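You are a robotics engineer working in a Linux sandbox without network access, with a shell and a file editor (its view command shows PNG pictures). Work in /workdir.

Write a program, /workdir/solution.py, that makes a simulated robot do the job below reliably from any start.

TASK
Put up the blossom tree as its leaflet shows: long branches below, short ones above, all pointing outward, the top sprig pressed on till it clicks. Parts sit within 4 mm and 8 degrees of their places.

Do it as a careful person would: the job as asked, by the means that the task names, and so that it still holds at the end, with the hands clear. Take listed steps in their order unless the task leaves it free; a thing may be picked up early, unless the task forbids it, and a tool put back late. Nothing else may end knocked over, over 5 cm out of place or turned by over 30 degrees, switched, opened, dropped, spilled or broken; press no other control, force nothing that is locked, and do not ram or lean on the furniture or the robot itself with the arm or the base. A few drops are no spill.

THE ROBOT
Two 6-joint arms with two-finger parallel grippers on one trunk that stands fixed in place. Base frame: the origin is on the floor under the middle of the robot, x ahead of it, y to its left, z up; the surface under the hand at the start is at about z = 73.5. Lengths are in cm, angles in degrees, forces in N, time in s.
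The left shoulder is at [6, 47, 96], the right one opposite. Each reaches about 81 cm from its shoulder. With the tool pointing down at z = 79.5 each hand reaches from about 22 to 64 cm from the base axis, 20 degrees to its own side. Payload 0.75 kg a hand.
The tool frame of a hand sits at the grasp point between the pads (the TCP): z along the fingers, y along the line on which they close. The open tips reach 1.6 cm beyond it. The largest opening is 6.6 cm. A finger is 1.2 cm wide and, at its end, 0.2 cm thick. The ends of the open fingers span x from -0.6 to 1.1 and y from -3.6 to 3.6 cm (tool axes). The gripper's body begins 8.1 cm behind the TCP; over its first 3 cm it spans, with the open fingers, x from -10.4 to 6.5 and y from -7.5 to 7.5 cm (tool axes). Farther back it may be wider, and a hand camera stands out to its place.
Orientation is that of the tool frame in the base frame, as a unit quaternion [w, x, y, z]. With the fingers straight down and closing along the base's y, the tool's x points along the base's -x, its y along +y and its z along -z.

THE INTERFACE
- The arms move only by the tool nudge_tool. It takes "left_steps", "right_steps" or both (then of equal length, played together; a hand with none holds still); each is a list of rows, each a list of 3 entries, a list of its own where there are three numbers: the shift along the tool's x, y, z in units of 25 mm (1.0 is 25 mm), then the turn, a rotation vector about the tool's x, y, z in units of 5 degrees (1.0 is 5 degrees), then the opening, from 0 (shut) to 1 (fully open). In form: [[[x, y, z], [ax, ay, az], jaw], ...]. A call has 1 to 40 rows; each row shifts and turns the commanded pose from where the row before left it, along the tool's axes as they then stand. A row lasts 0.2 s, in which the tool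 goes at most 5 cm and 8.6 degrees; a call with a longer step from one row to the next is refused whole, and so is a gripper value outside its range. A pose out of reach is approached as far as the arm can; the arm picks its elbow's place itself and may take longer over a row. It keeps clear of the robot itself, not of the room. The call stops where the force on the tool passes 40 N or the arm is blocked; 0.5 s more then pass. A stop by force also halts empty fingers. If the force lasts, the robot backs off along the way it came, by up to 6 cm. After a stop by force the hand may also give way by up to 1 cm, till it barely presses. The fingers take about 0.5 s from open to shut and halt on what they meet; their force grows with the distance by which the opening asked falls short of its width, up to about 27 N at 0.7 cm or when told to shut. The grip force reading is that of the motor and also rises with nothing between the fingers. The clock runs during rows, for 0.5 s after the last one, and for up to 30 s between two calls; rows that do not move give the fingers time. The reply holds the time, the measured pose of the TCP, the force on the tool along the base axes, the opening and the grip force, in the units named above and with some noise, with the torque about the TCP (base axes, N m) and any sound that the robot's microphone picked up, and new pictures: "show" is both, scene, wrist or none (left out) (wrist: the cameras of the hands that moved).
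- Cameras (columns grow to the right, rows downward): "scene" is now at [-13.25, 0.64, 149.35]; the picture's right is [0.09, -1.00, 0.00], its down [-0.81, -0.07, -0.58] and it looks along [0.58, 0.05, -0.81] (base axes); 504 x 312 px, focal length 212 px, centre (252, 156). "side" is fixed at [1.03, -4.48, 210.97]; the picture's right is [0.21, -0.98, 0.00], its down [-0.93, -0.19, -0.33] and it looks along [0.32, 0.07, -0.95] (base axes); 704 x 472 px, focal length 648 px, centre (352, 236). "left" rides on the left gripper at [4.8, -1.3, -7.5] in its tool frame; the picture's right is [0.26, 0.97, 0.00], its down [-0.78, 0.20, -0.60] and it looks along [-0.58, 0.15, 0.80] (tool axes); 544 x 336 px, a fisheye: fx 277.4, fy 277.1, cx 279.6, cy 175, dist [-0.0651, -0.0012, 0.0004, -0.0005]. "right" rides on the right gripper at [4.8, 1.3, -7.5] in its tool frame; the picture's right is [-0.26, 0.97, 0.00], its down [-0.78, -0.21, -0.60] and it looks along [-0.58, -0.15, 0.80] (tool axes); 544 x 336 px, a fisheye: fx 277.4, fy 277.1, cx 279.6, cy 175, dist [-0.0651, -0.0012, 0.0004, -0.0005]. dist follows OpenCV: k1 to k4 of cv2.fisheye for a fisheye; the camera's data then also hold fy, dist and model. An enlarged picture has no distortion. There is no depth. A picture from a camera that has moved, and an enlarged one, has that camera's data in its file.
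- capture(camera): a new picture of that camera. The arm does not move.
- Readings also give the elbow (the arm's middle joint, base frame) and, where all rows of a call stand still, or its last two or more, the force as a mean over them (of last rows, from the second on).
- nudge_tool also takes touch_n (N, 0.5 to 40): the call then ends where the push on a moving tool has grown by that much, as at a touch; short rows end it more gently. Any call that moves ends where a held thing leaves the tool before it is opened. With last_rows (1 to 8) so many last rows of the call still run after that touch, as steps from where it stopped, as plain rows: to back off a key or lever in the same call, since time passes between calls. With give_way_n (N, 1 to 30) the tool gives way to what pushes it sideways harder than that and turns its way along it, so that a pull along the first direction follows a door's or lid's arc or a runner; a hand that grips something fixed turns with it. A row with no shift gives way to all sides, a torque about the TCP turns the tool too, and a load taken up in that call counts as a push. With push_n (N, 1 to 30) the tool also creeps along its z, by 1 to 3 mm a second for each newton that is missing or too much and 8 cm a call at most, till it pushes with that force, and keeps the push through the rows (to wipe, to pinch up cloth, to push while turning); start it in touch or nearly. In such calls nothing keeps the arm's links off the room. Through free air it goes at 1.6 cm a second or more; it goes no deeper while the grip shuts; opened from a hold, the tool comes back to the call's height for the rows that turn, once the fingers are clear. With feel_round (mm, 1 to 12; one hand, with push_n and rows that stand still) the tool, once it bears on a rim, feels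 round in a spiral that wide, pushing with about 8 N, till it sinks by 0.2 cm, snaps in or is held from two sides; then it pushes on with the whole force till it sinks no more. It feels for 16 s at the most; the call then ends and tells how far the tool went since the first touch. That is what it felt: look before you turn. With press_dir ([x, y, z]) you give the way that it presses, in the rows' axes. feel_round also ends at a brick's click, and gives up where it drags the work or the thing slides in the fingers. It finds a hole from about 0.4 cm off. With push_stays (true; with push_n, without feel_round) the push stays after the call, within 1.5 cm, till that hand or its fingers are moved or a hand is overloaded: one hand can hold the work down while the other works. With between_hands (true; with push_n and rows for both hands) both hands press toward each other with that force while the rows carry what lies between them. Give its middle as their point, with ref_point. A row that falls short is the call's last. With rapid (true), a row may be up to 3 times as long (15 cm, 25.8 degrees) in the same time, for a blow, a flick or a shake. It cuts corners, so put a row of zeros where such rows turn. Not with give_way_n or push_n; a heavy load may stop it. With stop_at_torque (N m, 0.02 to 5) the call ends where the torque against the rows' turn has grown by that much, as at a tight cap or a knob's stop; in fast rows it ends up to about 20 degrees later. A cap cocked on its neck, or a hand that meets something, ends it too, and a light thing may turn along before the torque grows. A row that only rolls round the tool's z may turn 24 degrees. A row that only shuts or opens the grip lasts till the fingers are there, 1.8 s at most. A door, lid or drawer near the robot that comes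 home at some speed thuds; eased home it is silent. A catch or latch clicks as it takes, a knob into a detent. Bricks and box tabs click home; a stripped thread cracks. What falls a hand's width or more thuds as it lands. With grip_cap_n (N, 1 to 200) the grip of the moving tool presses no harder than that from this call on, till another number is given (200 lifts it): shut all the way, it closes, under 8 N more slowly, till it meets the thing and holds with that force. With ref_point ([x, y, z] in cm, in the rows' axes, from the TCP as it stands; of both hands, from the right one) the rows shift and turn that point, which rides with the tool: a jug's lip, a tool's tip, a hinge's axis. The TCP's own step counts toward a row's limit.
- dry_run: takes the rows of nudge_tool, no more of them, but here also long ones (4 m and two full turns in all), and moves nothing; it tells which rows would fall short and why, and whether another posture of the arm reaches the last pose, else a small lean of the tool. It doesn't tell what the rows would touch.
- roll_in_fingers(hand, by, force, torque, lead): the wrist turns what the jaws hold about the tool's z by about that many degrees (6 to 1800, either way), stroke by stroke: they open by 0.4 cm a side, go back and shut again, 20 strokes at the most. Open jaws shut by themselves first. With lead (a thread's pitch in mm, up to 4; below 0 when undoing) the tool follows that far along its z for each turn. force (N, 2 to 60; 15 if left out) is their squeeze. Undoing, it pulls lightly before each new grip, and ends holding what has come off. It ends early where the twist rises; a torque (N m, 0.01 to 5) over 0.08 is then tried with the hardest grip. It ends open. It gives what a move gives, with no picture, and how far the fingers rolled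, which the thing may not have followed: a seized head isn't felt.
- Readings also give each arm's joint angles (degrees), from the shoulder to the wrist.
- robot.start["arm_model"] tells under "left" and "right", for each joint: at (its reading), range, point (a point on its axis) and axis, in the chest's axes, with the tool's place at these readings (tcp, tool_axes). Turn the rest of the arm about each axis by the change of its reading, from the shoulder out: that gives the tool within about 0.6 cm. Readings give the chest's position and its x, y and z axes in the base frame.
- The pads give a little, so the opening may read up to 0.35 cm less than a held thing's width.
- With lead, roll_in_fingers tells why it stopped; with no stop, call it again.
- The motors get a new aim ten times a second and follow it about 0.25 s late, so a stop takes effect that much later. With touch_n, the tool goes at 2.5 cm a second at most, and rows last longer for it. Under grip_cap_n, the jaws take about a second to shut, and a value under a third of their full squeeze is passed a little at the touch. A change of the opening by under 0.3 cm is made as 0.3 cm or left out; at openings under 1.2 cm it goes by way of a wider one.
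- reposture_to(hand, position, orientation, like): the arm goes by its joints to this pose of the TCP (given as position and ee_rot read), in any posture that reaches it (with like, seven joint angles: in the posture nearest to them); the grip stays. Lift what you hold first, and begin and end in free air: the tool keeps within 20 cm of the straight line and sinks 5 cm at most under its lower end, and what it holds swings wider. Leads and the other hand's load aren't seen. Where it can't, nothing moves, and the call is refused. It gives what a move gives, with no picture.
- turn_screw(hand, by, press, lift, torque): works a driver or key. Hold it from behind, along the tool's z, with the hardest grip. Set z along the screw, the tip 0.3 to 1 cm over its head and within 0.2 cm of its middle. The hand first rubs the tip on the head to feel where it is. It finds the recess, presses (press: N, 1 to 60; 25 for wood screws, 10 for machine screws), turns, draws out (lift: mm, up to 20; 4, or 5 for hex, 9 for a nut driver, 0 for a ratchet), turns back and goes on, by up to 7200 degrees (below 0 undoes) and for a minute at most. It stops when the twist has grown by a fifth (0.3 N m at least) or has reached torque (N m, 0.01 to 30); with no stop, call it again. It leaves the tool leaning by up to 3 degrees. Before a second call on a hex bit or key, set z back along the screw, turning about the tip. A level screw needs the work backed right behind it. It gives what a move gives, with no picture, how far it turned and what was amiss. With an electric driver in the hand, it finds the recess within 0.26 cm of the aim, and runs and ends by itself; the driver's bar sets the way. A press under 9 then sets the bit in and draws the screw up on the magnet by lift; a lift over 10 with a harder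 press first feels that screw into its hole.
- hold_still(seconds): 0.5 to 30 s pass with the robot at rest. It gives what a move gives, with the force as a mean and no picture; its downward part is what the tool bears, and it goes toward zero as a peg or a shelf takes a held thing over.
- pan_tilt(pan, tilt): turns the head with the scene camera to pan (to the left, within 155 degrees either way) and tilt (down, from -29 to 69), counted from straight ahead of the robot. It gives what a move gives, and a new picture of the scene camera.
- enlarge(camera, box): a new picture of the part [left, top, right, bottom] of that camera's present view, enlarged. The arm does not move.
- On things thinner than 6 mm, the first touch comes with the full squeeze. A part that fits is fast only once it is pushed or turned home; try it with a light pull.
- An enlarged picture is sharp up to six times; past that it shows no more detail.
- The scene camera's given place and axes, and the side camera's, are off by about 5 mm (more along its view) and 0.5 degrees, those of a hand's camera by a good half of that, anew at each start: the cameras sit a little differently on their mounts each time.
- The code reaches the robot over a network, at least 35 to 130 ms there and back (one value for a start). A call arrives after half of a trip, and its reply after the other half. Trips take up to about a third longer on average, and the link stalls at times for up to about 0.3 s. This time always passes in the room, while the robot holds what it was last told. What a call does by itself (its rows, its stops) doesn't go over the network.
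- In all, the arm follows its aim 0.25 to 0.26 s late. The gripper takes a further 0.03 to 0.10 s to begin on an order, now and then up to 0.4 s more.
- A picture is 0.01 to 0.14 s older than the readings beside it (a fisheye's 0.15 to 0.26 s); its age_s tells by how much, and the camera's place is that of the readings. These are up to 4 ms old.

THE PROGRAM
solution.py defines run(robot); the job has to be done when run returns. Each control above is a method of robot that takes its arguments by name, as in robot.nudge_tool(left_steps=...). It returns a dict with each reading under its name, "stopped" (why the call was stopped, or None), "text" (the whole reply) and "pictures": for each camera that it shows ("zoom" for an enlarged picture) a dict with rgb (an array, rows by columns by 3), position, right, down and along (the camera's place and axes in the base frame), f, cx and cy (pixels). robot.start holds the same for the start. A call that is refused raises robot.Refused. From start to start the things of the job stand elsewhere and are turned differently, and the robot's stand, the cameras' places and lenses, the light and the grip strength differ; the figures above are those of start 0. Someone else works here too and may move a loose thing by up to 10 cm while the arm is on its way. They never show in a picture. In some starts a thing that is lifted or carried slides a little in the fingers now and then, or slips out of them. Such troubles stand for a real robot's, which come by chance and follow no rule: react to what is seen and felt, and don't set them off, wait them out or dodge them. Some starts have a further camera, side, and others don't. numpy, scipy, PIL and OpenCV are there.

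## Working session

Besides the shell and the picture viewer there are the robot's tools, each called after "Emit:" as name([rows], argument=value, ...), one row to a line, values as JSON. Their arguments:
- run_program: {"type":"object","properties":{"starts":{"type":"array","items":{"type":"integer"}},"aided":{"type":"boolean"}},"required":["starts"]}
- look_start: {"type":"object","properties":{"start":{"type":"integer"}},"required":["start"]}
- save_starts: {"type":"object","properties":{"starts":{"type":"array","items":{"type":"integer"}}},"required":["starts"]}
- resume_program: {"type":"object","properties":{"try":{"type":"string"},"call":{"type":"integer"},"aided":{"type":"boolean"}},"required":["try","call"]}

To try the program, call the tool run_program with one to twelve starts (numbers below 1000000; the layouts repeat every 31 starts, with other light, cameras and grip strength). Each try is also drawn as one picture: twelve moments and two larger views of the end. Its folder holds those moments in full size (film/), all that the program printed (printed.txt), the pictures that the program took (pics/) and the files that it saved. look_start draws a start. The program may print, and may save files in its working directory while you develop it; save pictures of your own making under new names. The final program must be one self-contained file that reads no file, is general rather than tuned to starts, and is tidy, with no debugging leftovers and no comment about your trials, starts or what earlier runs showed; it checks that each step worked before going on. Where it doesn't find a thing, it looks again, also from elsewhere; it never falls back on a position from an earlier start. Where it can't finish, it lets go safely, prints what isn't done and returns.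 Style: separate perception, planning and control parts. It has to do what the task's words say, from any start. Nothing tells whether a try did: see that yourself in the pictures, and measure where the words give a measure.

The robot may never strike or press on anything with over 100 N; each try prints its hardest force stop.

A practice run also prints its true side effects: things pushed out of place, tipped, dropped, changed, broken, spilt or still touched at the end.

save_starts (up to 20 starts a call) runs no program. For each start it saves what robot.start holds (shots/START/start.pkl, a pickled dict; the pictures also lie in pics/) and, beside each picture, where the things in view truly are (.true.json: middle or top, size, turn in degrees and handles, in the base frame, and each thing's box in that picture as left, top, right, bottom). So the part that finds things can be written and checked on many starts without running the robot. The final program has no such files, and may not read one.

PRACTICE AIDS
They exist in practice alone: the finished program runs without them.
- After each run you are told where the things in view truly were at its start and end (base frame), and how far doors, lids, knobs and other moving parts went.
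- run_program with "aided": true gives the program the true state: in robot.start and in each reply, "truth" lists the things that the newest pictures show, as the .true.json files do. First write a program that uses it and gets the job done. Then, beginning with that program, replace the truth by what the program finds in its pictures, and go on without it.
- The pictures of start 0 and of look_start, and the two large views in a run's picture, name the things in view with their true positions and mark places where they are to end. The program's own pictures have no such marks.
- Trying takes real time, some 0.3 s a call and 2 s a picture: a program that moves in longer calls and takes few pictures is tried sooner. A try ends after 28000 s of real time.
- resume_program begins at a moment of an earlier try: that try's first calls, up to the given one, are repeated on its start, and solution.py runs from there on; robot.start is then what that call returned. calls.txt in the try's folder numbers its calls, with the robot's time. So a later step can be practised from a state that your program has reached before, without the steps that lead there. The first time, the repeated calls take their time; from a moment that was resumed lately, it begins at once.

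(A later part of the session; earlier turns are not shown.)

```bash
cd /workdir && dev/py dev/build.py && dev/py dev/lint.py && rm -rf backup/src_v15 && cp -r src backup/src_v15 && cp solution.py backup/solution_v15.py && diff backup/solution_v14.py solution.py; grep -n "open(\|pickle\|truth\|probe\|np.load\|imread" solution.py | head; sed -n 1,22p solution.py
```

```text
/workdir/solution.py 2995 lines
/tmp/built.py 2995 lines
unknown attributes {'SIDES'} longest line 150
1473c1473
< SAFE_GAP = 2.0
---
> SAFE_GAP, AMPLE_GAP, TABLE_RIM = 2.0, 3.2, 8.0
1485a1486,1491
> def fall_risk(spots):
>     """Rough chance that a part dropped from these places, given in the board's frame, bounces off the table."""
>     inset = np.minimum(BOARD_HALF[0] + spots[..., 0], BOARD_HALF[1] - np.abs(spots[..., 1]))
>     return np.exp(np.minimum(-(inset + TABLE_RIM) / (3 + 0.15 * np.maximum(spots[..., 2], 0)), 0.5))
> 
> 
1487c1493
<     """One arm, with what it carries, among obstacles."""
---
>     """One arm, with what it carries, among obstacles; `spot` tells where the load is over the board, for poses of the tool."""
1489,1490c1495,1496
<     def __init__(self, hand, things, opening, load=None, bounds=None, margin=0.0):
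<         self.hand, self.things, self.bounds = hand, things, bounds
---
>     def __init__(self, hand, things, opening, load=None, spot=None, margin=0.0):
>         self.hand, self.things, self.spot = hand, things, spot
1508c1514,1534
<         return gap if self.bounds is None else np.minimum(gap, self.bounds(T))
---
>         return gap if self.spot is None else np.minimum(gap, self.spot(T)[..., 0] + BOARD_HALF[0] + SAFE_GAP)
> 
>     def hazard(self, stops):
>         """Drawback of carrying the load through these postures: for each stop, for the way's length, and for being where it could fall far."""
>         legs = [np.linspace(*np.broadcast_arrays(a, b), 8) for a, b in zip(stops, stops[1:])]
>         return sum(0.15 + travel(leg[0], leg[-1]) * (0.02 + fall_risk(self.spot(forward(self.hand, leg))).mean(0)) for leg in legs)
> 
>     def bend(self, path, free):
>         """Lead a load lower and farther over the table, wherever there is ample room for that."""
>         for _ in range(40 if self.spot else 0):
>             first = RANDOM.integers(len(path) - 1)
>             stretch = path[first:first + RANDOM.integers(2, 4)]
>             centre = stretch[1] if len(stretch) > 2 else np.mean(stretch, 0)
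>             vias = centre + RANDOM.normal(size=(150, 6)) * RANDOM.uniform(1, 8, (150, 1)) / LEVERS
>             gains = self.hazard(stretch) - self.hazard([stretch[0], vias, stretch[-1]]) - 99 * ~in_range(vias)
>             vias = vias[np.argsort(-gains)[:min(40, (gains > 0.05).sum())]]
>             for via in vias[self.gap(vias, 4.0) > AMPLE_GAP][:5] if len(vias) else ():
>                 if free(stretch[0], via, AMPLE_GAP) and free(via, stretch[-1], AMPLE_GAP):
>                     path = path[:first + 1] + [via] + path[first + len(stretch) - 1:]
>                     break
>         return path
1515c1541
<         def free(a, b):
---
>         def free(a, b, wanted=SAFE_GAP):
1519,1520c1545,1546
<             need = np.minimum(SAFE_GAP - 0.01, (floors + widening * travel(q[:, None], ends)).min(1))
<             return all((self.gap(q[part]) >= need[part]).all() for part in (slice(2, None, 5), slice(None)) if len(q[part]))
---
>             need = np.minimum(wanted - 0.01, (floors + widening * travel(q[:, None], ends)).min(1))
>             return all((self.gap(q[part], wanted) >= need[part]).all() for part in (slice(2, None, 5), slice(None)) if len(q[part]))
1523c1549
<             return [start, goal]
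---
>             return self.bend([start, goal], free)
1546c1572
<                 return straighten(lineage(links[0])[::-1] + [target] + lineage(links[1]), free)
---
>                 return self.bend(straighten(lineage(links[0])[::-1] + [target] + lineage(links[1]), free), free)
2085c2111
<         cost = 0.05 * spots[:, 2] + 0.12 * np.maximum(-22 - spots[:, 0], 0)
---
>         cost = 0.04 * spots[:, 2] + 8 * fall_risk(spots)
2342c2368
<         room, load, bounds = self.room, self.room.load(hand), None
---
>         room, load, spot = self.room, self.room.load(hand), None
2347,2349c2373,2375
<             middle, edge = apply(room.belief.value[load], [load.model.shape.middle]), room.place(room.board)[0, 3] - BOARD_HALF[0]
<             load, bounds = carry(room.belief.value[load], load.model.shape.balls), lambda T: apply(T, middle)[..., 0, 0] - edge + SAFE_GAP
<         return Reach(hand, room.obstacles(hand), max(opening, room.openings[hand]), load, bounds, margin)
---
>             middle, board = apply(room.belief.value[load], [load.model.shape.middle]), room.place(room.board)
>             load, spot = carry(room.belief.value[load], load.model.shape.balls), lambda T: apply(inv(board) @ T, middle)[..., 0, :]
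>         return Reach(hand, room.obstacles(hand), max(opening, room.openings[hand]), load, spot, margin)
2452c2478
<         views = self.picture([hand] + [body.hand] * bool(body.hand), body)
---
>         views = self.picture([hand] + ([body.hand] if body.hand else ["scene"] * (body is room.trunk)), body)
"""Puts up the blossom tree: the trunk into the pot, four long branches, three short ones, and the sprig till it clicks.

Perception fits models of the kit to the cameras' pictures, and keeps the things' poses and the arms' errors in one filter.
Planning chooses grasps, hand-overs, seats and free ways. Control drives the soft arms and checks every step by sight.
Lengths are in cm. A pose is a 4x4 matrix in the base frame unless said otherwise.
"""
from contextlib import suppress
from copy import copy
from functools import cached_property, lru_cache
from operator import attrgetter
import re
from typing import NamedTuple

import cv2
import numpy as np
from scipy import ndimage
from scipy.spatial.transform import Rotation


# ----------------------------------------------------------------------------------------------------------------------
# Geometry
# ----------------------------------------------------------------------------------------------------------------------
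```

```bash
cd /workdir && cmp solution.py backup/solution_v15.py && wc -l solution.py && dev/py dev/lint.py; ls runs 2>/dev/null | tail -5; ls
```

```text
2995 solution.py
/tmp/built.py 2995 lines
unknown attributes {'SIDES'} longest line 150
067_start507
067_start511
067_start512
067_start514
067_start515
backup
dev
log.txt
pics
runs
shots
solution.py
src
start0
```

Emit:
run_program(starts=[516,517,518,519,520,521,522,523,524,525,526,527])

```text
start 516: the program ran to its end; ended at 1143 s after 705 calls; force stops 0; side effects: none; picture: runs/068_start516/film.png
truly, at the start (base frame, cm): blue glazed pot middle [49.2, 0.1, 77.1], turned -93.0 degrees; tree trunk middle [31.7, 1.0, 82.9], turned -93.0 degrees; long branch middle [30.7, 21.0, 78.8], turned 87.0 degrees; long branch middle [39.9, 20.5, 78.8], turned 87.0 degrees; long branch middle [49.1, 20.0, 78.8], turned 87.0 degrees; long branch middle [62.9, 30.8, 75.1], turned -48.0 degrees; short branch middle [36.4, -23.0, 76.4], turned 174.0 degrees; short branch middle [37.9, -7.9, 76.4], turned 176.0 degrees; short branch middle [49.7, -20.3, 76.4], turned -87.0 degrees; top sprig middle [59.9, -8.5, 75.5], turned -52.0 degrees; blossom tree work board middle [55.2, -0.2, 75.4], turned -93.0 degrees
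truly, at the end (base frame, cm): blue glazed pot middle [49.2, 0.1, 77.1], turned -93.0 degrees; tree trunk middle [49.2, 0.1, 85.0], turned -3.0 degrees; long branch middle [41.5, -6.9, 87.4], turned -138.0 degrees; long branch middle [42.2, 7.8, 86.4], turned 132.0 degrees; long branch middle [56.9, 7.1, 87.2], turned 42.0 degrees; long branch middle [56.2, -7.6, 86.6], turned -48.0 degrees; short branch middle [46.7, -5.3, 91.9], turned -113.0 degrees; short branch middle [55.2, -0.4, 91.5], turned -3.0 degrees; short branch middle [47.7, 5.9, 92.3], turned 107.0 degrees; top sprig middle [49.3, 0.3, 95.8], turned 75.0 degrees
Setback: the sprig has moved.
Setback: the long does not go in.
Setback: the long does not go in.
The tree stands, and the sprig has clicked on.

start 517: the program ran to its end; ended at 750 s after 489 calls; force stops 0; side effects: none; picture: runs/068_start517/film.png
truly, at the start (base frame, cm): blue glazed pot middle [50.7, -6.3, 77.1], turned 26.0 degrees; tree trunk middle [33.6, 1.7, 82.7], turned 164.0 degrees; long branch middle [30.5, 16.6, 78.8], turned 90.0 degrees; long branch middle [39.7, 16.5, 78.8], turned 90.0 degrees; long branch middle [48.9, 16.5, 78.8], turned 90.0 degrees; long branch middle [62.0, 12.9, 75.9], turned 102.0 degrees; short branch middle [36.3, -14.7, 76.4], turned 47.0 degrees; short branch middle [21.5, -35.0, 75.1], turned -129.0 degrees; short branch middle [39.4, -24.0, 76.4], turned -153.0 degrees; top sprig middle [55.3, -22.4, 75.5], turned 89.0 degrees; blossom tree work board middle [55.9, -3.5, 75.4], turned -90.0 degrees
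truly, at the end (base frame, cm): blue glazed pot middle [50.9, -6.4, 77.1], turned 24.0 degrees; tree trunk middle [50.9, -6.4, 85.0], turned 115.0 degrees; long branch middle [60.7, -10.0, 87.4], turned -20.0 degrees; long branch middle [41.1, -2.8, 87.2], turned 160.0 degrees; long branch middle [47.3, -16.2, 86.4], turned -110.0 degrees; long branch middle [54.5, 3.4, 86.6], turned 70.0 degrees; short branch middle [48.6, -0.9, 91.5], turned 115.0 degrees; short branch middle [56.9, -6.1, 91.9], turned 5.0 degrees; short branch middle [46.5, -10.5, 92.3], turned -135.0 degrees; top sprig middle [50.7, -6.5, 95.8], turned -161.0 degrees
The tree stands, and the sprig has clicked on.

start 518: the program ran to its end; ended at 908 s after 531 calls; force stops 0; side effects: none; picture: runs/068_start518/film.png
truly, at the start (base frame, cm): blue glazed pot middle [48.0, 3.1, 77.1], turned 58.0 degrees; tree trunk middle [31.5, 17.0, 78.8], turned 2.0 degrees; long branch middle [33.3, 27.6, 75.4], turned 124.0 degrees; long branch middle [40.4, 21.4, 78.8], turned 92.0 degrees; long branch middle [49.6, 21.7, 78.8], turned 92.0 degrees; long branch middle [60.3, 29.6, 75.3], turned 80.0 degrees; short branch middle [60.0, -15.2, 76.4], turned 161.0 degrees; short branch middle [26.1, -8.1, 75.3], turned -172.0 degrees; short branch middle [41.0, -10.8, 75.8], turned 42.0 degrees; top sprig middle [51.2, -25.2, 75.5], turned -48.0 degrees; blossom tree work board middle [57.4, 2.0, 75.4], turned -88.0 degrees
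truly, at the end (base frame, cm): blue glazed pot middle [48.0, 3.1, 77.1], turned 58.0 degrees; tree trunk middle [48.0, 3.1, 85.0], turned 149.0 degrees; long branch middle [58.1, 5.6, 87.4], turned 14.0 degrees; long branch middle [50.5, -7.0, 86.4], turned -76.0 degrees; long branch middle [45.5, 13.2, 86.6], turned 104.0 degrees; long branch middle [37.9, 0.7, 87.2], turned -166.0 degrees; short branch middle [46.6, -2.7, 92.3], turned -101.0 degrees; short branch middle [52.8, 6.7, 91.9], turned 39.0 degrees; short branch middle [43.0, 6.4, 91.5], turned 149.0 degrees; top sprig middle [48.0, 3.4, 95.8], turned 93.0 degrees
Setback: the long or its seat has moved.
The tree stands, and the sprig has clicked on.

start 519: the program ran to its end; ended at 951 s after 536 calls; force stops 0; side effects: none; picture: runs/068_start519/film.png
truly, at the start (base frame, cm): blue glazed pot middle [55.8, -1.8, 77.1], turned -63.0 degrees; tree trunk middle [40.7, -6.6, 82.9], turned -89.0 degrees; long branch middle [39.1, 6.0, 76.8], turned -75.0 degrees; long branch middle [47.4, 13.5, 78.8], turned 91.0 degrees; long branch middle [56.5, 19.1, 75.5], turned 90.0 degrees; long branch middle [60.2, -16.8, 76.0], turned 167.0 degrees; short branch middle [37.2, -20.7, 76.0], turned 30.0 degrees; short branch middle [40.0, -28.3, 76.4], turned 172.0 degrees; short branch middle [57.6, -33.3, 75.3], turned -96.0 degrees; top sprig middle [46.8, -16.8, 75.5], turned 145.0 degrees
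truly, at the end (base frame, cm): blue glazed pot middle [50.4, -8.7, 77.1], turned -25.0 degrees; tree trunk middle [50.4, -8.7, 85.0], turned -23.0 degrees; long branch middle [40.8, -12.6, 87.4], turned -158.0 degrees; long branch middle [46.5, 1.0, 86.4], turned 112.0 degrees; long branch middle [60.1, -4.8, 87.2], turned 22.0 degrees; long branch middle [54.3, -18.4, 86.6], turned -68.0 degrees; short branch middle [55.8, -11.3, 91.5], turned -23.0 degrees; short branch middle [46.2, -12.9, 91.9], turned -133.0 degrees; short branch middle [51.0, -2.8, 92.3], turned 87.0 degrees; top sprig middle [50.5, -8.5, 95.8], turned 77.0 degrees
truly, parts that move: red gift box right front ear turns from 90 (shut) to 0 (open) degrees: -0 at the start, -0 to -0 on the way, -0 at the end; red gift box front wall turns from 90 (shut) to 0 (open) degrees: 0 at the start, 0 to 0 on the way, 0 at the end; red gift box left front ear turns from 90 (shut) to 0 (open) degrees: -0 at the start, -0 to -0 on the way, -0 at the end
The tree stands, and the sprig has clicked on.

start 520: the program ran to its end; ended at 1043 s after 591 calls; force stops 0; side effects: none; picture: runs/068_start520/film.png
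truly, at the start (base frame, cm): blue glazed pot middle [56.9, 6.7, 77.1], turned 85.0 degrees; tree trunk middle [35.9, -11.1, 82.7], turned -1.0 degrees; long branch middle [29.3, 20.6, 78.8], turned 92.0 degrees; long branch middle [38.5, 20.9, 78.8], turned 92.0 degrees; long branch middle [47.7, 21.2, 78.8], turned 92.0 degrees; long branch middle [56.9, 21.5, 78.8], turned 92.0 degrees; short branch middle [44.0, -17.3, 76.4], turned 170.0 degrees; short branch middle [47.1, -5.1, 76.4], turned 159.0 degrees; short branch middle [56.6, -9.6, 76.4], turned -51.0 degrees; top sprig middle [35.0, 7.7, 75.5], turned 48.0 degrees; blossom tree work board middle [55.5, 1.6, 75.4], turned -88.0 degrees; blossom tree leaflet middle [75.3, 2.2, 87.7], turned -88.0 degrees
truly, at the end (base frame, cm): blue glazed pot middle [56.9, 6.7, 77.1], turned 85.0 degrees; tree trunk middle [56.9, 6.7, 85.0], turned 84.0 degrees; long branch middle [48.8, 0.1, 86.4], turned -141.0 degrees; long branch middle [65.0, 13.4, 86.6], turned 39.0 degrees; long branch middle [50.3, 14.8, 87.2], turned 129.0 degrees; long branch middle [63.5, -1.3, 87.4], turned -51.0 degrees; short branch middle [51.1, 5.5, 92.3], turned -166.0 degrees; short branch middle [57.8, 12.6, 91.5], turned 84.0 degrees; short branch middle [62.2, 3.9, 91.9], turned -26.0 degrees; top sprig middle [56.7, 6.8, 95.8], turned 161.0 degrees
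Setback: the left arm stopped: stopped in row 19 (left hand): the held thing left the tool; the commanded pose is now the measured one.
Setback: the left hand was held up on its way.
Setback: the left arm stopped: stopped in row 7 (left hand): the held thing left the tool; the commanded pose is now the measured one.
Setback: the left hand was held up on its way.
Setback: the left arm stopped: stopped in row 6 (left hand): the held thing left the tool; the commanded pose is now the measured one.
The tree stands, and the sprig has clicked on.

start 521: the program ran to its end; ended at 1033 s after 600 calls; force stops 0; side effects: none; picture: runs/068_start521/film.png
truly, at the start (base frame, cm): blue glazed pot middle [51.4, 4.6, 77.1], turned 170.0 degrees; tree trunk middle [36.2, 8.1, 82.7], turned -65.0 degrees; long branch middle [31.5, 27.0, 75.5], turned 87.0 degrees; long branch middle [41.7, 22.2, 78.8], turned 89.0 degrees; long branch middle [50.8, 21.9, 78.8], turned 89.0 degrees; long branch middle [60.0, 21.7, 78.8], turned 89.0 degrees; short branch middle [28.4, -17.1, 76.0], turned 91.0 degrees; short branch middle [44.0, -19.9, 76.4], turned 107.0 degrees; short branch middle [51.9, -28.3, 75.9], turned -93.0 degrees; top sprig middle [42.1, -7.9, 75.5], turned -159.0 degrees; blossom tree work board middle [57.5, 1.9, 75.4], turned -91.0 degrees
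truly, at the end (base frame, cm): blue glazed pot middle [51.4, 4.6, 77.1], turned 170.0 degrees; tree trunk middle [51.4, 4.6, 85.0], turned -11.0 degrees; long branch middle [45.5, 13.2, 86.4], turned 124.0 degrees; long branch middle [57.3, -4.0, 86.6], turned -56.0 degrees; long branch middle [42.9, -1.3, 87.4], turned -146.0 degrees; long branch middle [60.0, 10.6, 87.2], turned 34.0 degrees; short branch middle [57.3, 3.3, 91.5], turned -11.0 degrees; short branch middle [48.2, -0.4, 91.9], turned -121.0 degrees; short branch middle [50.7, 10.6, 92.3], turned 99.0 degrees; top sprig middle [51.4, 4.9, 95.8], turned 101.0 degrees
Setback: the left arm can't reach that far.
The tree stands, and the sprig has clicked on.

start 522: the program ran to its end; ended at 859 s after 512 calls; force stops 0; side effects: none; picture: runs/068_start522/film.png
truly, at the start (base frame, cm): blue glazed pot middle [48.8, -5.7, 77.1], turned 41.0 degrees; tree trunk middle [32.0, -6.3, 82.7], turned -4.0 degrees; long branch middle [30.7, 30.0, 75.3], turned -128.0 degrees; long branch middle [34.2, 7.5, 77.2], turned 151.0 degrees; long branch middle [50.1, 18.7, 78.8], turned 91.0 degrees; long branch middle [60.5, 26.4, 75.4], turned 81.0 degrees; short branch middle [28.2, -28.9, 75.5], turned 97.0 degrees; short branch middle [39.0, -33.8, 75.5], turned 70.0 degrees; short branch middle [49.9, -30.1, 75.5], turned 127.0 degrees; top sprig middle [57.1, -20.5, 75.5], turned 145.0 degrees; blossom tree work board middle [57.6, -1.0, 75.4], turned -89.0 degrees
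truly, at the end (base frame, cm): blue glazed pot middle [48.8, -5.7, 77.1], turned 41.0 degrees; tree trunk middle [48.8, -5.7, 85.0], turned 41.0 degrees; long branch middle [49.5, 4.7, 87.2], turned 86.0 degrees; long branch middle [48.1, -16.1, 87.4], turned -94.0 degrees; long branch middle [38.4, -5.1, 86.4], turned 176.0 degrees; long branch middle [59.2, -6.4, 86.6], turned -4.0 degrees; short branch middle [53.4, -2.0, 91.5], turned 41.0 degrees; short branch middle [50.7, -11.4, 91.9], turned -69.0 degrees; short branch middle [43.7, -2.7, 92.3], turned 151.0 degrees; top sprig middle [48.6, -5.6, 95.8], turned 139.0 degrees
The tree stands, and the sprig has clicked on.

start 523: the program ran to its end; ended at 1079 s after 636 calls; force stops 0; side effects: none; picture: runs/068_start523/film.png
truly, at the start (base frame, cm): blue glazed pot middle [53.0, -3.4, 77.1], turned 23.0 degrees; tree trunk middle [33.8, -15.5, 78.7], turned -87.0 degrees; long branch middle [37.0, 16.1, 77.1], turned 105.0 degrees; long branch middle [42.6, 19.8, 78.8], turned 92.0 degrees; long branch middle [52.9, 14.3, 77.2], turned 128.0 degrees; long branch middle [59.0, 15.9, 77.1], turned -104.0 degrees; short branch middle [39.2, -21.7, 76.0], turned -12.0 degrees; short branch middle [47.3, -21.1, 76.4], turned 110.0 degrees; short branch middle [62.2, -29.9, 75.5], turned 4.0 degrees; top sprig middle [64.2, -18.4, 75.5], turned 141.0 degrees; blossom tree work board middle [59.5, 0.4, 75.4], turned -88.0 degrees
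truly, at the end (base frame, cm): blue glazed pot middle [53.0, -3.4, 77.1], turned 23.0 degrees; tree trunk middle [53.0, -3.5, 85.0], turned -157.0 degrees; long branch middle [49.2, -13.2, 87.2], turned -112.0 degrees; long branch middle [43.3, 0.4, 86.6], turned 158.0 degrees; long branch middle [56.9, 6.2, 87.4], turned 68.0 degrees; long branch middle [62.7, -7.4, 86.4], turned -22.0 degrees; short branch middle [56.9, -8.0, 92.3], turned -47.0 degrees; short branch middle [52.9, 2.5, 91.9], turned 93.0 degrees; short branch middle [47.4, -5.6, 91.5], turned -157.0 degrees; top sprig middle [52.9, -3.2, 95.8], turned 103.0 degrees
truly, parts that move: red gift box front wall turns from 90 (shut) to 0 (open) degrees: 0 at the start, 0 to 0 on the way, 0 at the end; red gift box right front ear turns from 90 (shut) to 0 (open) degrees: -0 at the start, -0 to -0 on the way, -0 at the end; red gift box left front ear turns from 90 (shut) to 0 (open) degrees: -0 at the start, -0 to -0 on the way, -0 at the end
Setback: the left arm can't reach that far.
Setback: the long has moved.
The tree stands, and the sprig has clicked on.

start 524: the program ran to its end; ended at 870 s after 504 calls; force stops 0; side effects: none; picture: runs/068_start524/film.png
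truly, at the start (base frame, cm): blue glazed pot middle [46.6, -6.4, 77.1], turned -124.0 degrees; tree trunk middle [36.3, -35.6, 81.8], turned -85.0 degrees; long branch middle [26.0, 10.4, 76.5], turned -112.0 degrees; long branch middle [24.3, -6.2, 76.6], turned -132.0 degrees; long branch middle [50.7, 12.6, 78.8], turned 90.0 degrees; long branch middle [59.9, 12.6, 78.8], turned 90.0 degrees; short branch middle [55.6, -21.4, 76.4], turned -72.0 degrees; short branch middle [40.7, -27.9, 76.0], turned 144.0 degrees; short branch middle [49.4, -25.8, 78.7], turned -90.0 degrees; top sprig middle [58.1, -31.3, 75.5], turned 178.0 degrees; blossom tree work board middle [57.7, -7.3, 75.4], turned -90.0 degrees
truly, at the end (base frame, cm): blue glazed pot middle [46.5, -6.3, 77.1], turned -124.0 degrees; tree trunk middle [46.5, -6.3, 85.0], turned -34.0 degrees; long branch middle [36.3, -8.3, 87.4], turned -169.0 degrees; long branch middle [48.5, -16.6, 86.6], turned -79.0 degrees; long branch middle [44.5, 3.9, 86.4], turned 101.0 degrees; long branch middle [56.7, -4.4, 87.2], turned 11.0 degrees; short branch middle [41.5, -9.7, 91.9], turned -144.0 degrees; short branch middle [51.3, -9.9, 91.5], turned -34.0 degrees; short branch middle [48.2, -0.6, 92.3], turned 76.0 degrees; top sprig middle [46.6, -6.1, 95.8], turned 60.0 degrees
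The tree stands, and the sprig has clicked on.

start 525: the program ran to its end; ended at 1082 s after 628 calls; force stops 0; side effects: none; picture: runs/068_start525/film.png
truly, at the start (base frame, cm): blue glazed pot middle [53.5, -3.1, 77.1], turned -124.0 degrees; tree trunk middle [36.6, -5.5, 82.9], turned -89.0 degrees; long branch middle [35.5, 19.2, 75.5], turned 111.0 degrees; long branch middle [43.6, 14.5, 78.8], turned 91.0 degrees; long branch middle [52.8, 14.6, 78.8], turned 91.0 degrees; long branch middle [62.0, 14.7, 78.8], turned 91.0 degrees; short branch middle [31.5, -25.8, 76.3], turned -154.0 degrees; short branch middle [39.2, -16.3, 75.8], turned -173.0 degrees; short branch middle [54.9, -17.5, 76.4], turned 146.0 degrees; top sprig middle [64.8, -18.4, 75.5], turned -106.0 degrees; blossom tree work board middle [60.1, -5.2, 75.4], turned -89.0 degrees
truly, at the end (base frame, cm): blue glazed pot middle [50.1, -4.9, 77.1], turned -103.0 degrees; tree trunk middle [50.1, -4.9, 85.0], turned -103.0 degrees; long branch middle [58.9, 0.6, 86.4], turned 32.0 degrees; long branch middle [44.6, 4.0, 87.4], turned 122.0 degrees; long branch middle [41.2, -10.4, 86.6], turned -148.0 degrees; long branch middle [55.6, -13.8, 87.2], turned -58.0 degrees; short branch middle [48.4, -10.6, 91.5], turned -103.0 degrees; short branch middle [45.2, -1.4, 91.9], turned 147.0 degrees; short branch middle [56.0, -4.5, 92.3], turned 7.0 degrees; top sprig middle [49.8, -4.7, 95.8], turned 141.0 degrees
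truly, parts that move: red gift box front wall turns from 90 (shut) to 0 (open) degrees: 0 at the start, 0 to 0 on the way, 0 at the end; red gift box right front ear turns from 90 (shut) to 0 (open) degrees: -0 at the start, -0 to -0 on the way, -0 at the end; red gift box left front ear turns from 90 (shut) to 0 (open) degrees: -0 at the start, -0 to -0 on the way, -0 at the end
Setback: the sprig is not where it was.
The tree stands, and the sprig has clicked on.

start 526: the program ran to its end; ended at 923 s after 567 calls; force stops 0; side effects: none; picture: runs/068_start526/film.png
truly, at the start (base frame, cm): blue glazed pot middle [59.7, -11.5, 77.1], turned 164.0 degrees; tree trunk middle [43.6, -1.3, 82.7], turned -30.0 degrees; long branch middle [34.0, 13.9, 78.8], turned 90.0 degrees; long branch middle [43.2, 13.9, 78.8], turned 90.0 degrees; long branch middle [57.1, 6.5, 77.1], turned -71.0 degrees; long branch middle [58.3, 27.1, 75.1], turned 147.0 degrees; short branch middle [30.4, -6.7, 75.9], turned 129.0 degrees; short branch middle [34.0, -34.5, 75.8], turned -158.0 degrees; short branch middle [56.2, -38.5, 75.5], turned -27.0 degrees; top sprig middle [38.4, -15.7, 75.5], turned -141.0 degrees; blossom tree work board middle [59.5, -6.0, 75.4], turned -90.0 degrees
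truly, at the end (base frame, cm): blue glazed pot middle [56.4, -11.8, 77.1], turned 180.0 degrees; tree trunk middle [56.4, -11.8, 85.0], turned 0.0 degrees; long branch middle [63.8, -19.1, 86.6], turned -45.0 degrees; long branch middle [63.6, -4.4, 87.2], turned 45.0 degrees; long branch middle [49.0, -4.5, 86.4], turned 135.0 degrees; long branch middle [49.1, -19.3, 87.4], turned -135.0 degrees; short branch middle [54.2, -17.4, 91.9], turned -110.0 degrees; short branch middle [62.3, -12.1, 91.5], turned 0.0 degrees; short branch middle [54.5, -6.2, 92.3], turned 110.0 degrees; top sprig middle [56.3, -11.6, 95.8], turned 101.0 degrees
truly, parts that move: red gift box front wall turns from 90 (shut) to 0 (open) degrees: 0 at the start, 0 to 0 on the way, 0 at the end; red gift box left front ear turns from 90 (shut) to 0 (open) degrees: -0 at the start, -0 to -0 on the way, -0 at the end; red gift box right front ear turns from 90 (shut) to 0 (open) degrees: -0 at the start, -0 to -0 on the way, -0 at the end
The tree stands, and the sprig has clicked on.

start 527: the program ran to its end; ended at 835 s after 495 calls; force stops 0; side effects: none; picture: runs/068_start527/film.png
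truly, at the start (base frame, cm): blue glazed pot middle [54.2, 0.1, 77.1], turned 177.0 degrees; tree trunk middle [38.6, 3.0, 82.9], turned -89.0 degrees; long branch middle [37.1, 28.1, 75.5], turned 93.0 degrees; long branch middle [41.1, 13.4, 75.9], turned -7.0 degrees; long branch middle [51.2, 21.4, 75.9], turned -64.0 degrees; long branch middle [60.2, 22.1, 77.1], turned -81.0 degrees; short branch middle [37.5, -11.3, 76.8], turned 83.0 degrees; short branch middle [63.4, -24.1, 75.9], turned -51.0 degrees; short branch middle [44.5, -20.7, 76.4], turned -63.0 degrees; top sprig middle [54.8, 12.1, 75.5], turned 83.0 degrees; blossom tree work board middle [62.1, 3.5, 75.4], turned -89.0 degrees
truly, at the end (base frame, cm): blue glazed pot middle [50.9, 2.6, 77.1], turned 179.0 degrees; tree trunk middle [50.9, 2.6, 85.0], turned 0.0 degrees; long branch middle [43.5, 10.0, 86.4], turned 135.0 degrees; long branch middle [43.6, -4.8, 87.4], turned -135.0 degrees; long branch middle [58.2, 10.1, 87.2], turned 45.0 degrees; long branch middle [58.3, -4.7, 86.6], turned -45.0 degrees; short branch middle [48.7, -2.9, 91.9], turned -110.0 degrees; short branch middle [56.9, 2.4, 91.5], turned 0.0 degrees; short branch middle [49.0, 8.3, 92.3], turned 110.0 degrees; top sprig middle [50.9, 2.9, 95.8], turned 85.0 degrees
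truly, parts that move: red gift box front wall turns from 90 (shut) to 0 (open) degrees: 0 at the start, 0 to 0 on the way, 0 at the end; red gift box left front ear turns from 90 (shut) to 0 (open) degrees: -0 at the start, -0 to -0 on the way, -0 at the end; red gift box right front ear turns from 90 (shut) to 0 (open) degrees: -0 at the start, -0 to -0 on the way, -0 at the end
The tree stands, and the sprig has clicked on.
```

View /workdir/runs/068_start519/film.png

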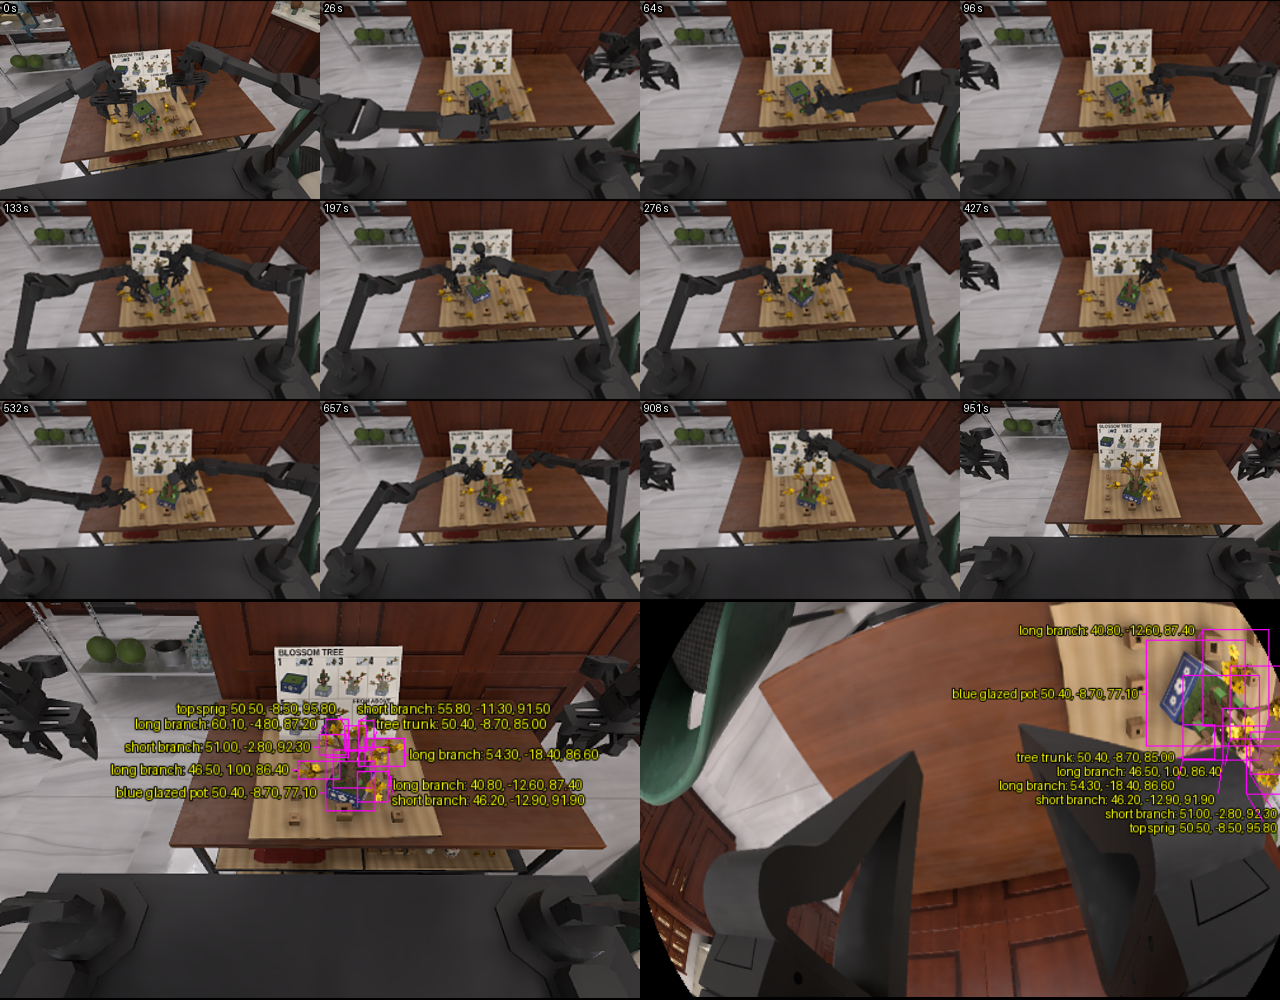

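```bash
cd /workdir && cat runs/068_start519/printed.txt && grep -n "def \|^class " solution.py | sed -n 1,400p | grep -n -i "pot" 
```

```text
The tree stands, and the sprig has clicked on.
56:493:def pot_model():
138:1137:    def spots(self, camera, points):
160:1339:    def resting(self, model, turns, spot, eye):
165:1364:    def find_pot(self, views):
168:1405:    def hanging(self, point, spot):
169:1411:    def holder_guesses(self, shots, model, spot):
171:1422:    def blossom_guesses(self, shots, spot):
172:1430:    def peg_guesses(self, shots, spot):
176:1486:def fall_risk(spots):
178:1495:    def __init__(self, hand, things, opening, load=None, spot=None, margin=0.0):
216:1845:    def ease(self, pot, trunk, places, filled):
247:2130:    def open_spots(self, body):
```

```bash
cd /workdir && sed -n 1790,1900p solution.py; grep -n "ease(" solution.py
```

```text
def tree(trunk, filled):
    """Shapes and poses of a trunk with these places filled."""
    return [(TRUNK.shape, trunk)] + [(PLACES[index][0].shape, trunk @ PLACES[index][1]) for index in filled]


def pushed(model, T, point, stroke):
    """Where a lying part ends when this point of it is pushed along a level stroke."""
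    balls = carry(T, model.shape.balls)
    levers, weights = np.r_[balls[:, :3], [point]] * [1, 1, 0], balls[:, 3] ** 2
    levers -= np.average(levers[:-1], 0, weights)
    squares = np.square(levers).sum(1)
    return moved(T, np.r_[stroke, np.cross(levers[-1], stroke) / (np.average(squares[:-1], 0, weights) + squares[-1])], point)


class Pick(NamedTuple):
    """A way to get at a thing; with a stroke, the fingers don't grip it but push it, to where it is expected to end."""
    cost: float
    body: Body = None
    hand: str = None
    grasp: Grasp = None
    posture: np.ndarray = None
    stroke: np.ndarray = None
    end: np.ndarray = None


class Slide(NamedTuple):
    """A move of the whole tree over the board, its first straight leg, and the loose parts in its way."""
    cost: float
    leg: np.ndarray
    whole: np.ndarray
    struck: set


NO_SLIDE = Slide(0.0, np.eye(4), np.eye(4), set())


class Planner:
    """Chooses parts, grasps, hand-overs and seats, each by the least drawback."""

    def __init__(self, room):
        self.room, self.misses, self.dead_ends = room, [], 0
        self.slide, self.slides_left, self.pokes_left, self.removals_left = NO_SLIDE, MOST_SLIDES, MOST_POKES, MOST_REMOVALS

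    def scenery(self, *without):
        """All but the arms; the fingertips may brush the board."""
        return self.room.things(without) + self.room.furniture(sunk=0.3)

    def all_puts(self, model, things, seat, slack=0.0):
        """The drawback of each firm grasp (columns) of each hand (rows) for setting a part on its seat."""
        grasps = grasps_for(model)
        tools, widths = leaving(seat @ grasps.tool[:grasps.firm], DEPTH[model.name] + HOVER), grasps.width[:grasps.firm]
        own = np.where(on_peg(model, grasps.point), np.inf, grasps.cost)[:grasps.firm]
        return np.array([action_costs(hand, self.room.posture(hand), things, tools, widths, slack)[0] for hand in HANDS]) + own

    def ease(self, pot, trunk, places, filled):
        """The least drawback of filling each of these places of a tree that stands so."""
        things = [(POT.shape, pot)] + self.room.furniture()
        return np.array([min(self.all_puts(PLACES[index][0], things + tree(trunk, set(filled) - {index}), trunk @ PLACES[index][1]).min(), BLOCKED)
                         for index in places])

    def seats(self, model):
        """Where the next part of this kind may go: the drawback, and the pose in its host's frame."""
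        room, pot = self.room, self.room.place(self.room.pot)
        if model is TRUNK:
            costs = np.array([self.ease(pot, pot @ seat, range(4, 8), range(7)).sum() for seat in TRUNK_SEATS])
            return list(zip(0.5 * (costs - costs.min()), TRUNK_SEATS))
        if model is SPRIG:
            return [(0.0, PLACES[-1][1] @ turn(2, angle)) for angle in range(0, 360, 5)]
        free, trunk = [k for k, place in enumerate(PLACES) if place[0] is model and k not in room.mounted], room.place(room.trunk)
        loss = self.ease(pot, trunk, free, [*room.mounted, *free]) - self.ease(pot, trunk, free, room.mounted)
        return [(loss.max() - own, PLACES[k][1]) for own, k in zip(loss, free)]

    def outlook(self, model, seats, without):
        """The drawback still to come, with hand-overs, once a hand (rows) has a part with a firm grasp (columns)."""
        grasps, things, host = grasps_for(model), self.scenery(*without), self.room.place(self.room.host(model))
        ahead = np.min([drawback + risk + self.all_puts(model, things, host @ seat, slack)
                        for drawback, seat in seats for slack, risk in ((0.0, 0.0), (0.7, AWKWARD))], 0)
        for _ in range(3):
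            ahead = np.minimum(ahead, HAND_OVER + 0.5 * grasps.cost[:grasps.firm] + (grasps.pairs + ahead[::-1, None]).min(-1))
        return ahead

    def pick_costs(self, model, T, things, slack=1.0):
        """The drawback, and the first posture, of each grasp (columns) of each hand (rows) for a part that lies so."""
        grasps = grasps_for(model)
        cost, q = zip(*(action_costs(hand, self.room.posture(hand), things, coming(T @ grasps.tool), grasps.width, slack) for hand in HANDS))
        return np.array(cost) + 0.3 * grasps.cost, np.array(q)

    def missed(self, body):
        """The grasp sites of the picks that have been begun, and not finished, where this thing is."""
        return [site for spot, site in self.misses if norm(spot - self.room.middle(body)) < 3]

    def best_pick(self, bodies, ahead=None, slack=1.0):
        """The best way to take one of the bodies; a grasp with no way onward serves to lay it down anew."""
        picks = [Pick(np.inf)]
        for body in bodies:
            grasps, T, things = grasps_for(body.model), self.room.place(body), self.scenery(body)
            cost, q = self.pick_costs(body.model, T, things, slack)
            cost[:, :grasps.firm] += 2 * DETOUR if ahead is None else np.minimum(ahead, 2 * DETOUR)
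            cost[:, grasps.firm:] += 2 * DETOUR
            if self.room.plugged(body):
                levers, straight_wrist = np.linalg.norm(grasps.point[:, :2], axis=1), np.maximum(1 - np.abs(q[..., 4]) / 0.45, 0)
                cost += 0.8 * levers + 20 * (levers > 0.5) * straight_wrist
            cost += 4 * (self.room.gap(body.model, shift(z=LIFT) @ T, [body]) < -0.3)
            missed = self.missed(body)
            cost += RANDOM.uniform(1, 3, cost.shape) * len(missed) + DETOUR * np.maximum((grasps.site[:, None] == missed).sum(1) - 1, 0)
            side, k = np.unravel_index(cost.argmin(), cost.shape)
            picks.append(Pick(cost[side, k], body, HANDS[side], grasps.each[k], q[side, k]))
        return min(picks, key=COST)

    def firm_pick(self, body):
1845:    def ease(self, pot, trunk, places, filled):
1855:            costs = np.array([self.ease(pot, pot @ seat, range(4, 8), range(7)).sum() for seat in TRUNK_SEATS])
1860:        loss = self.ease(pot, trunk, free, [*room.mounted, *free]) - self.ease(pot, trunk, free, room.mounted)
1958:        costs = [self.ease(pot, trunk, [k], range(4 if k < 4 else 7))[0] for k in range(len(PLACES)) if k not in room.mounted]
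```

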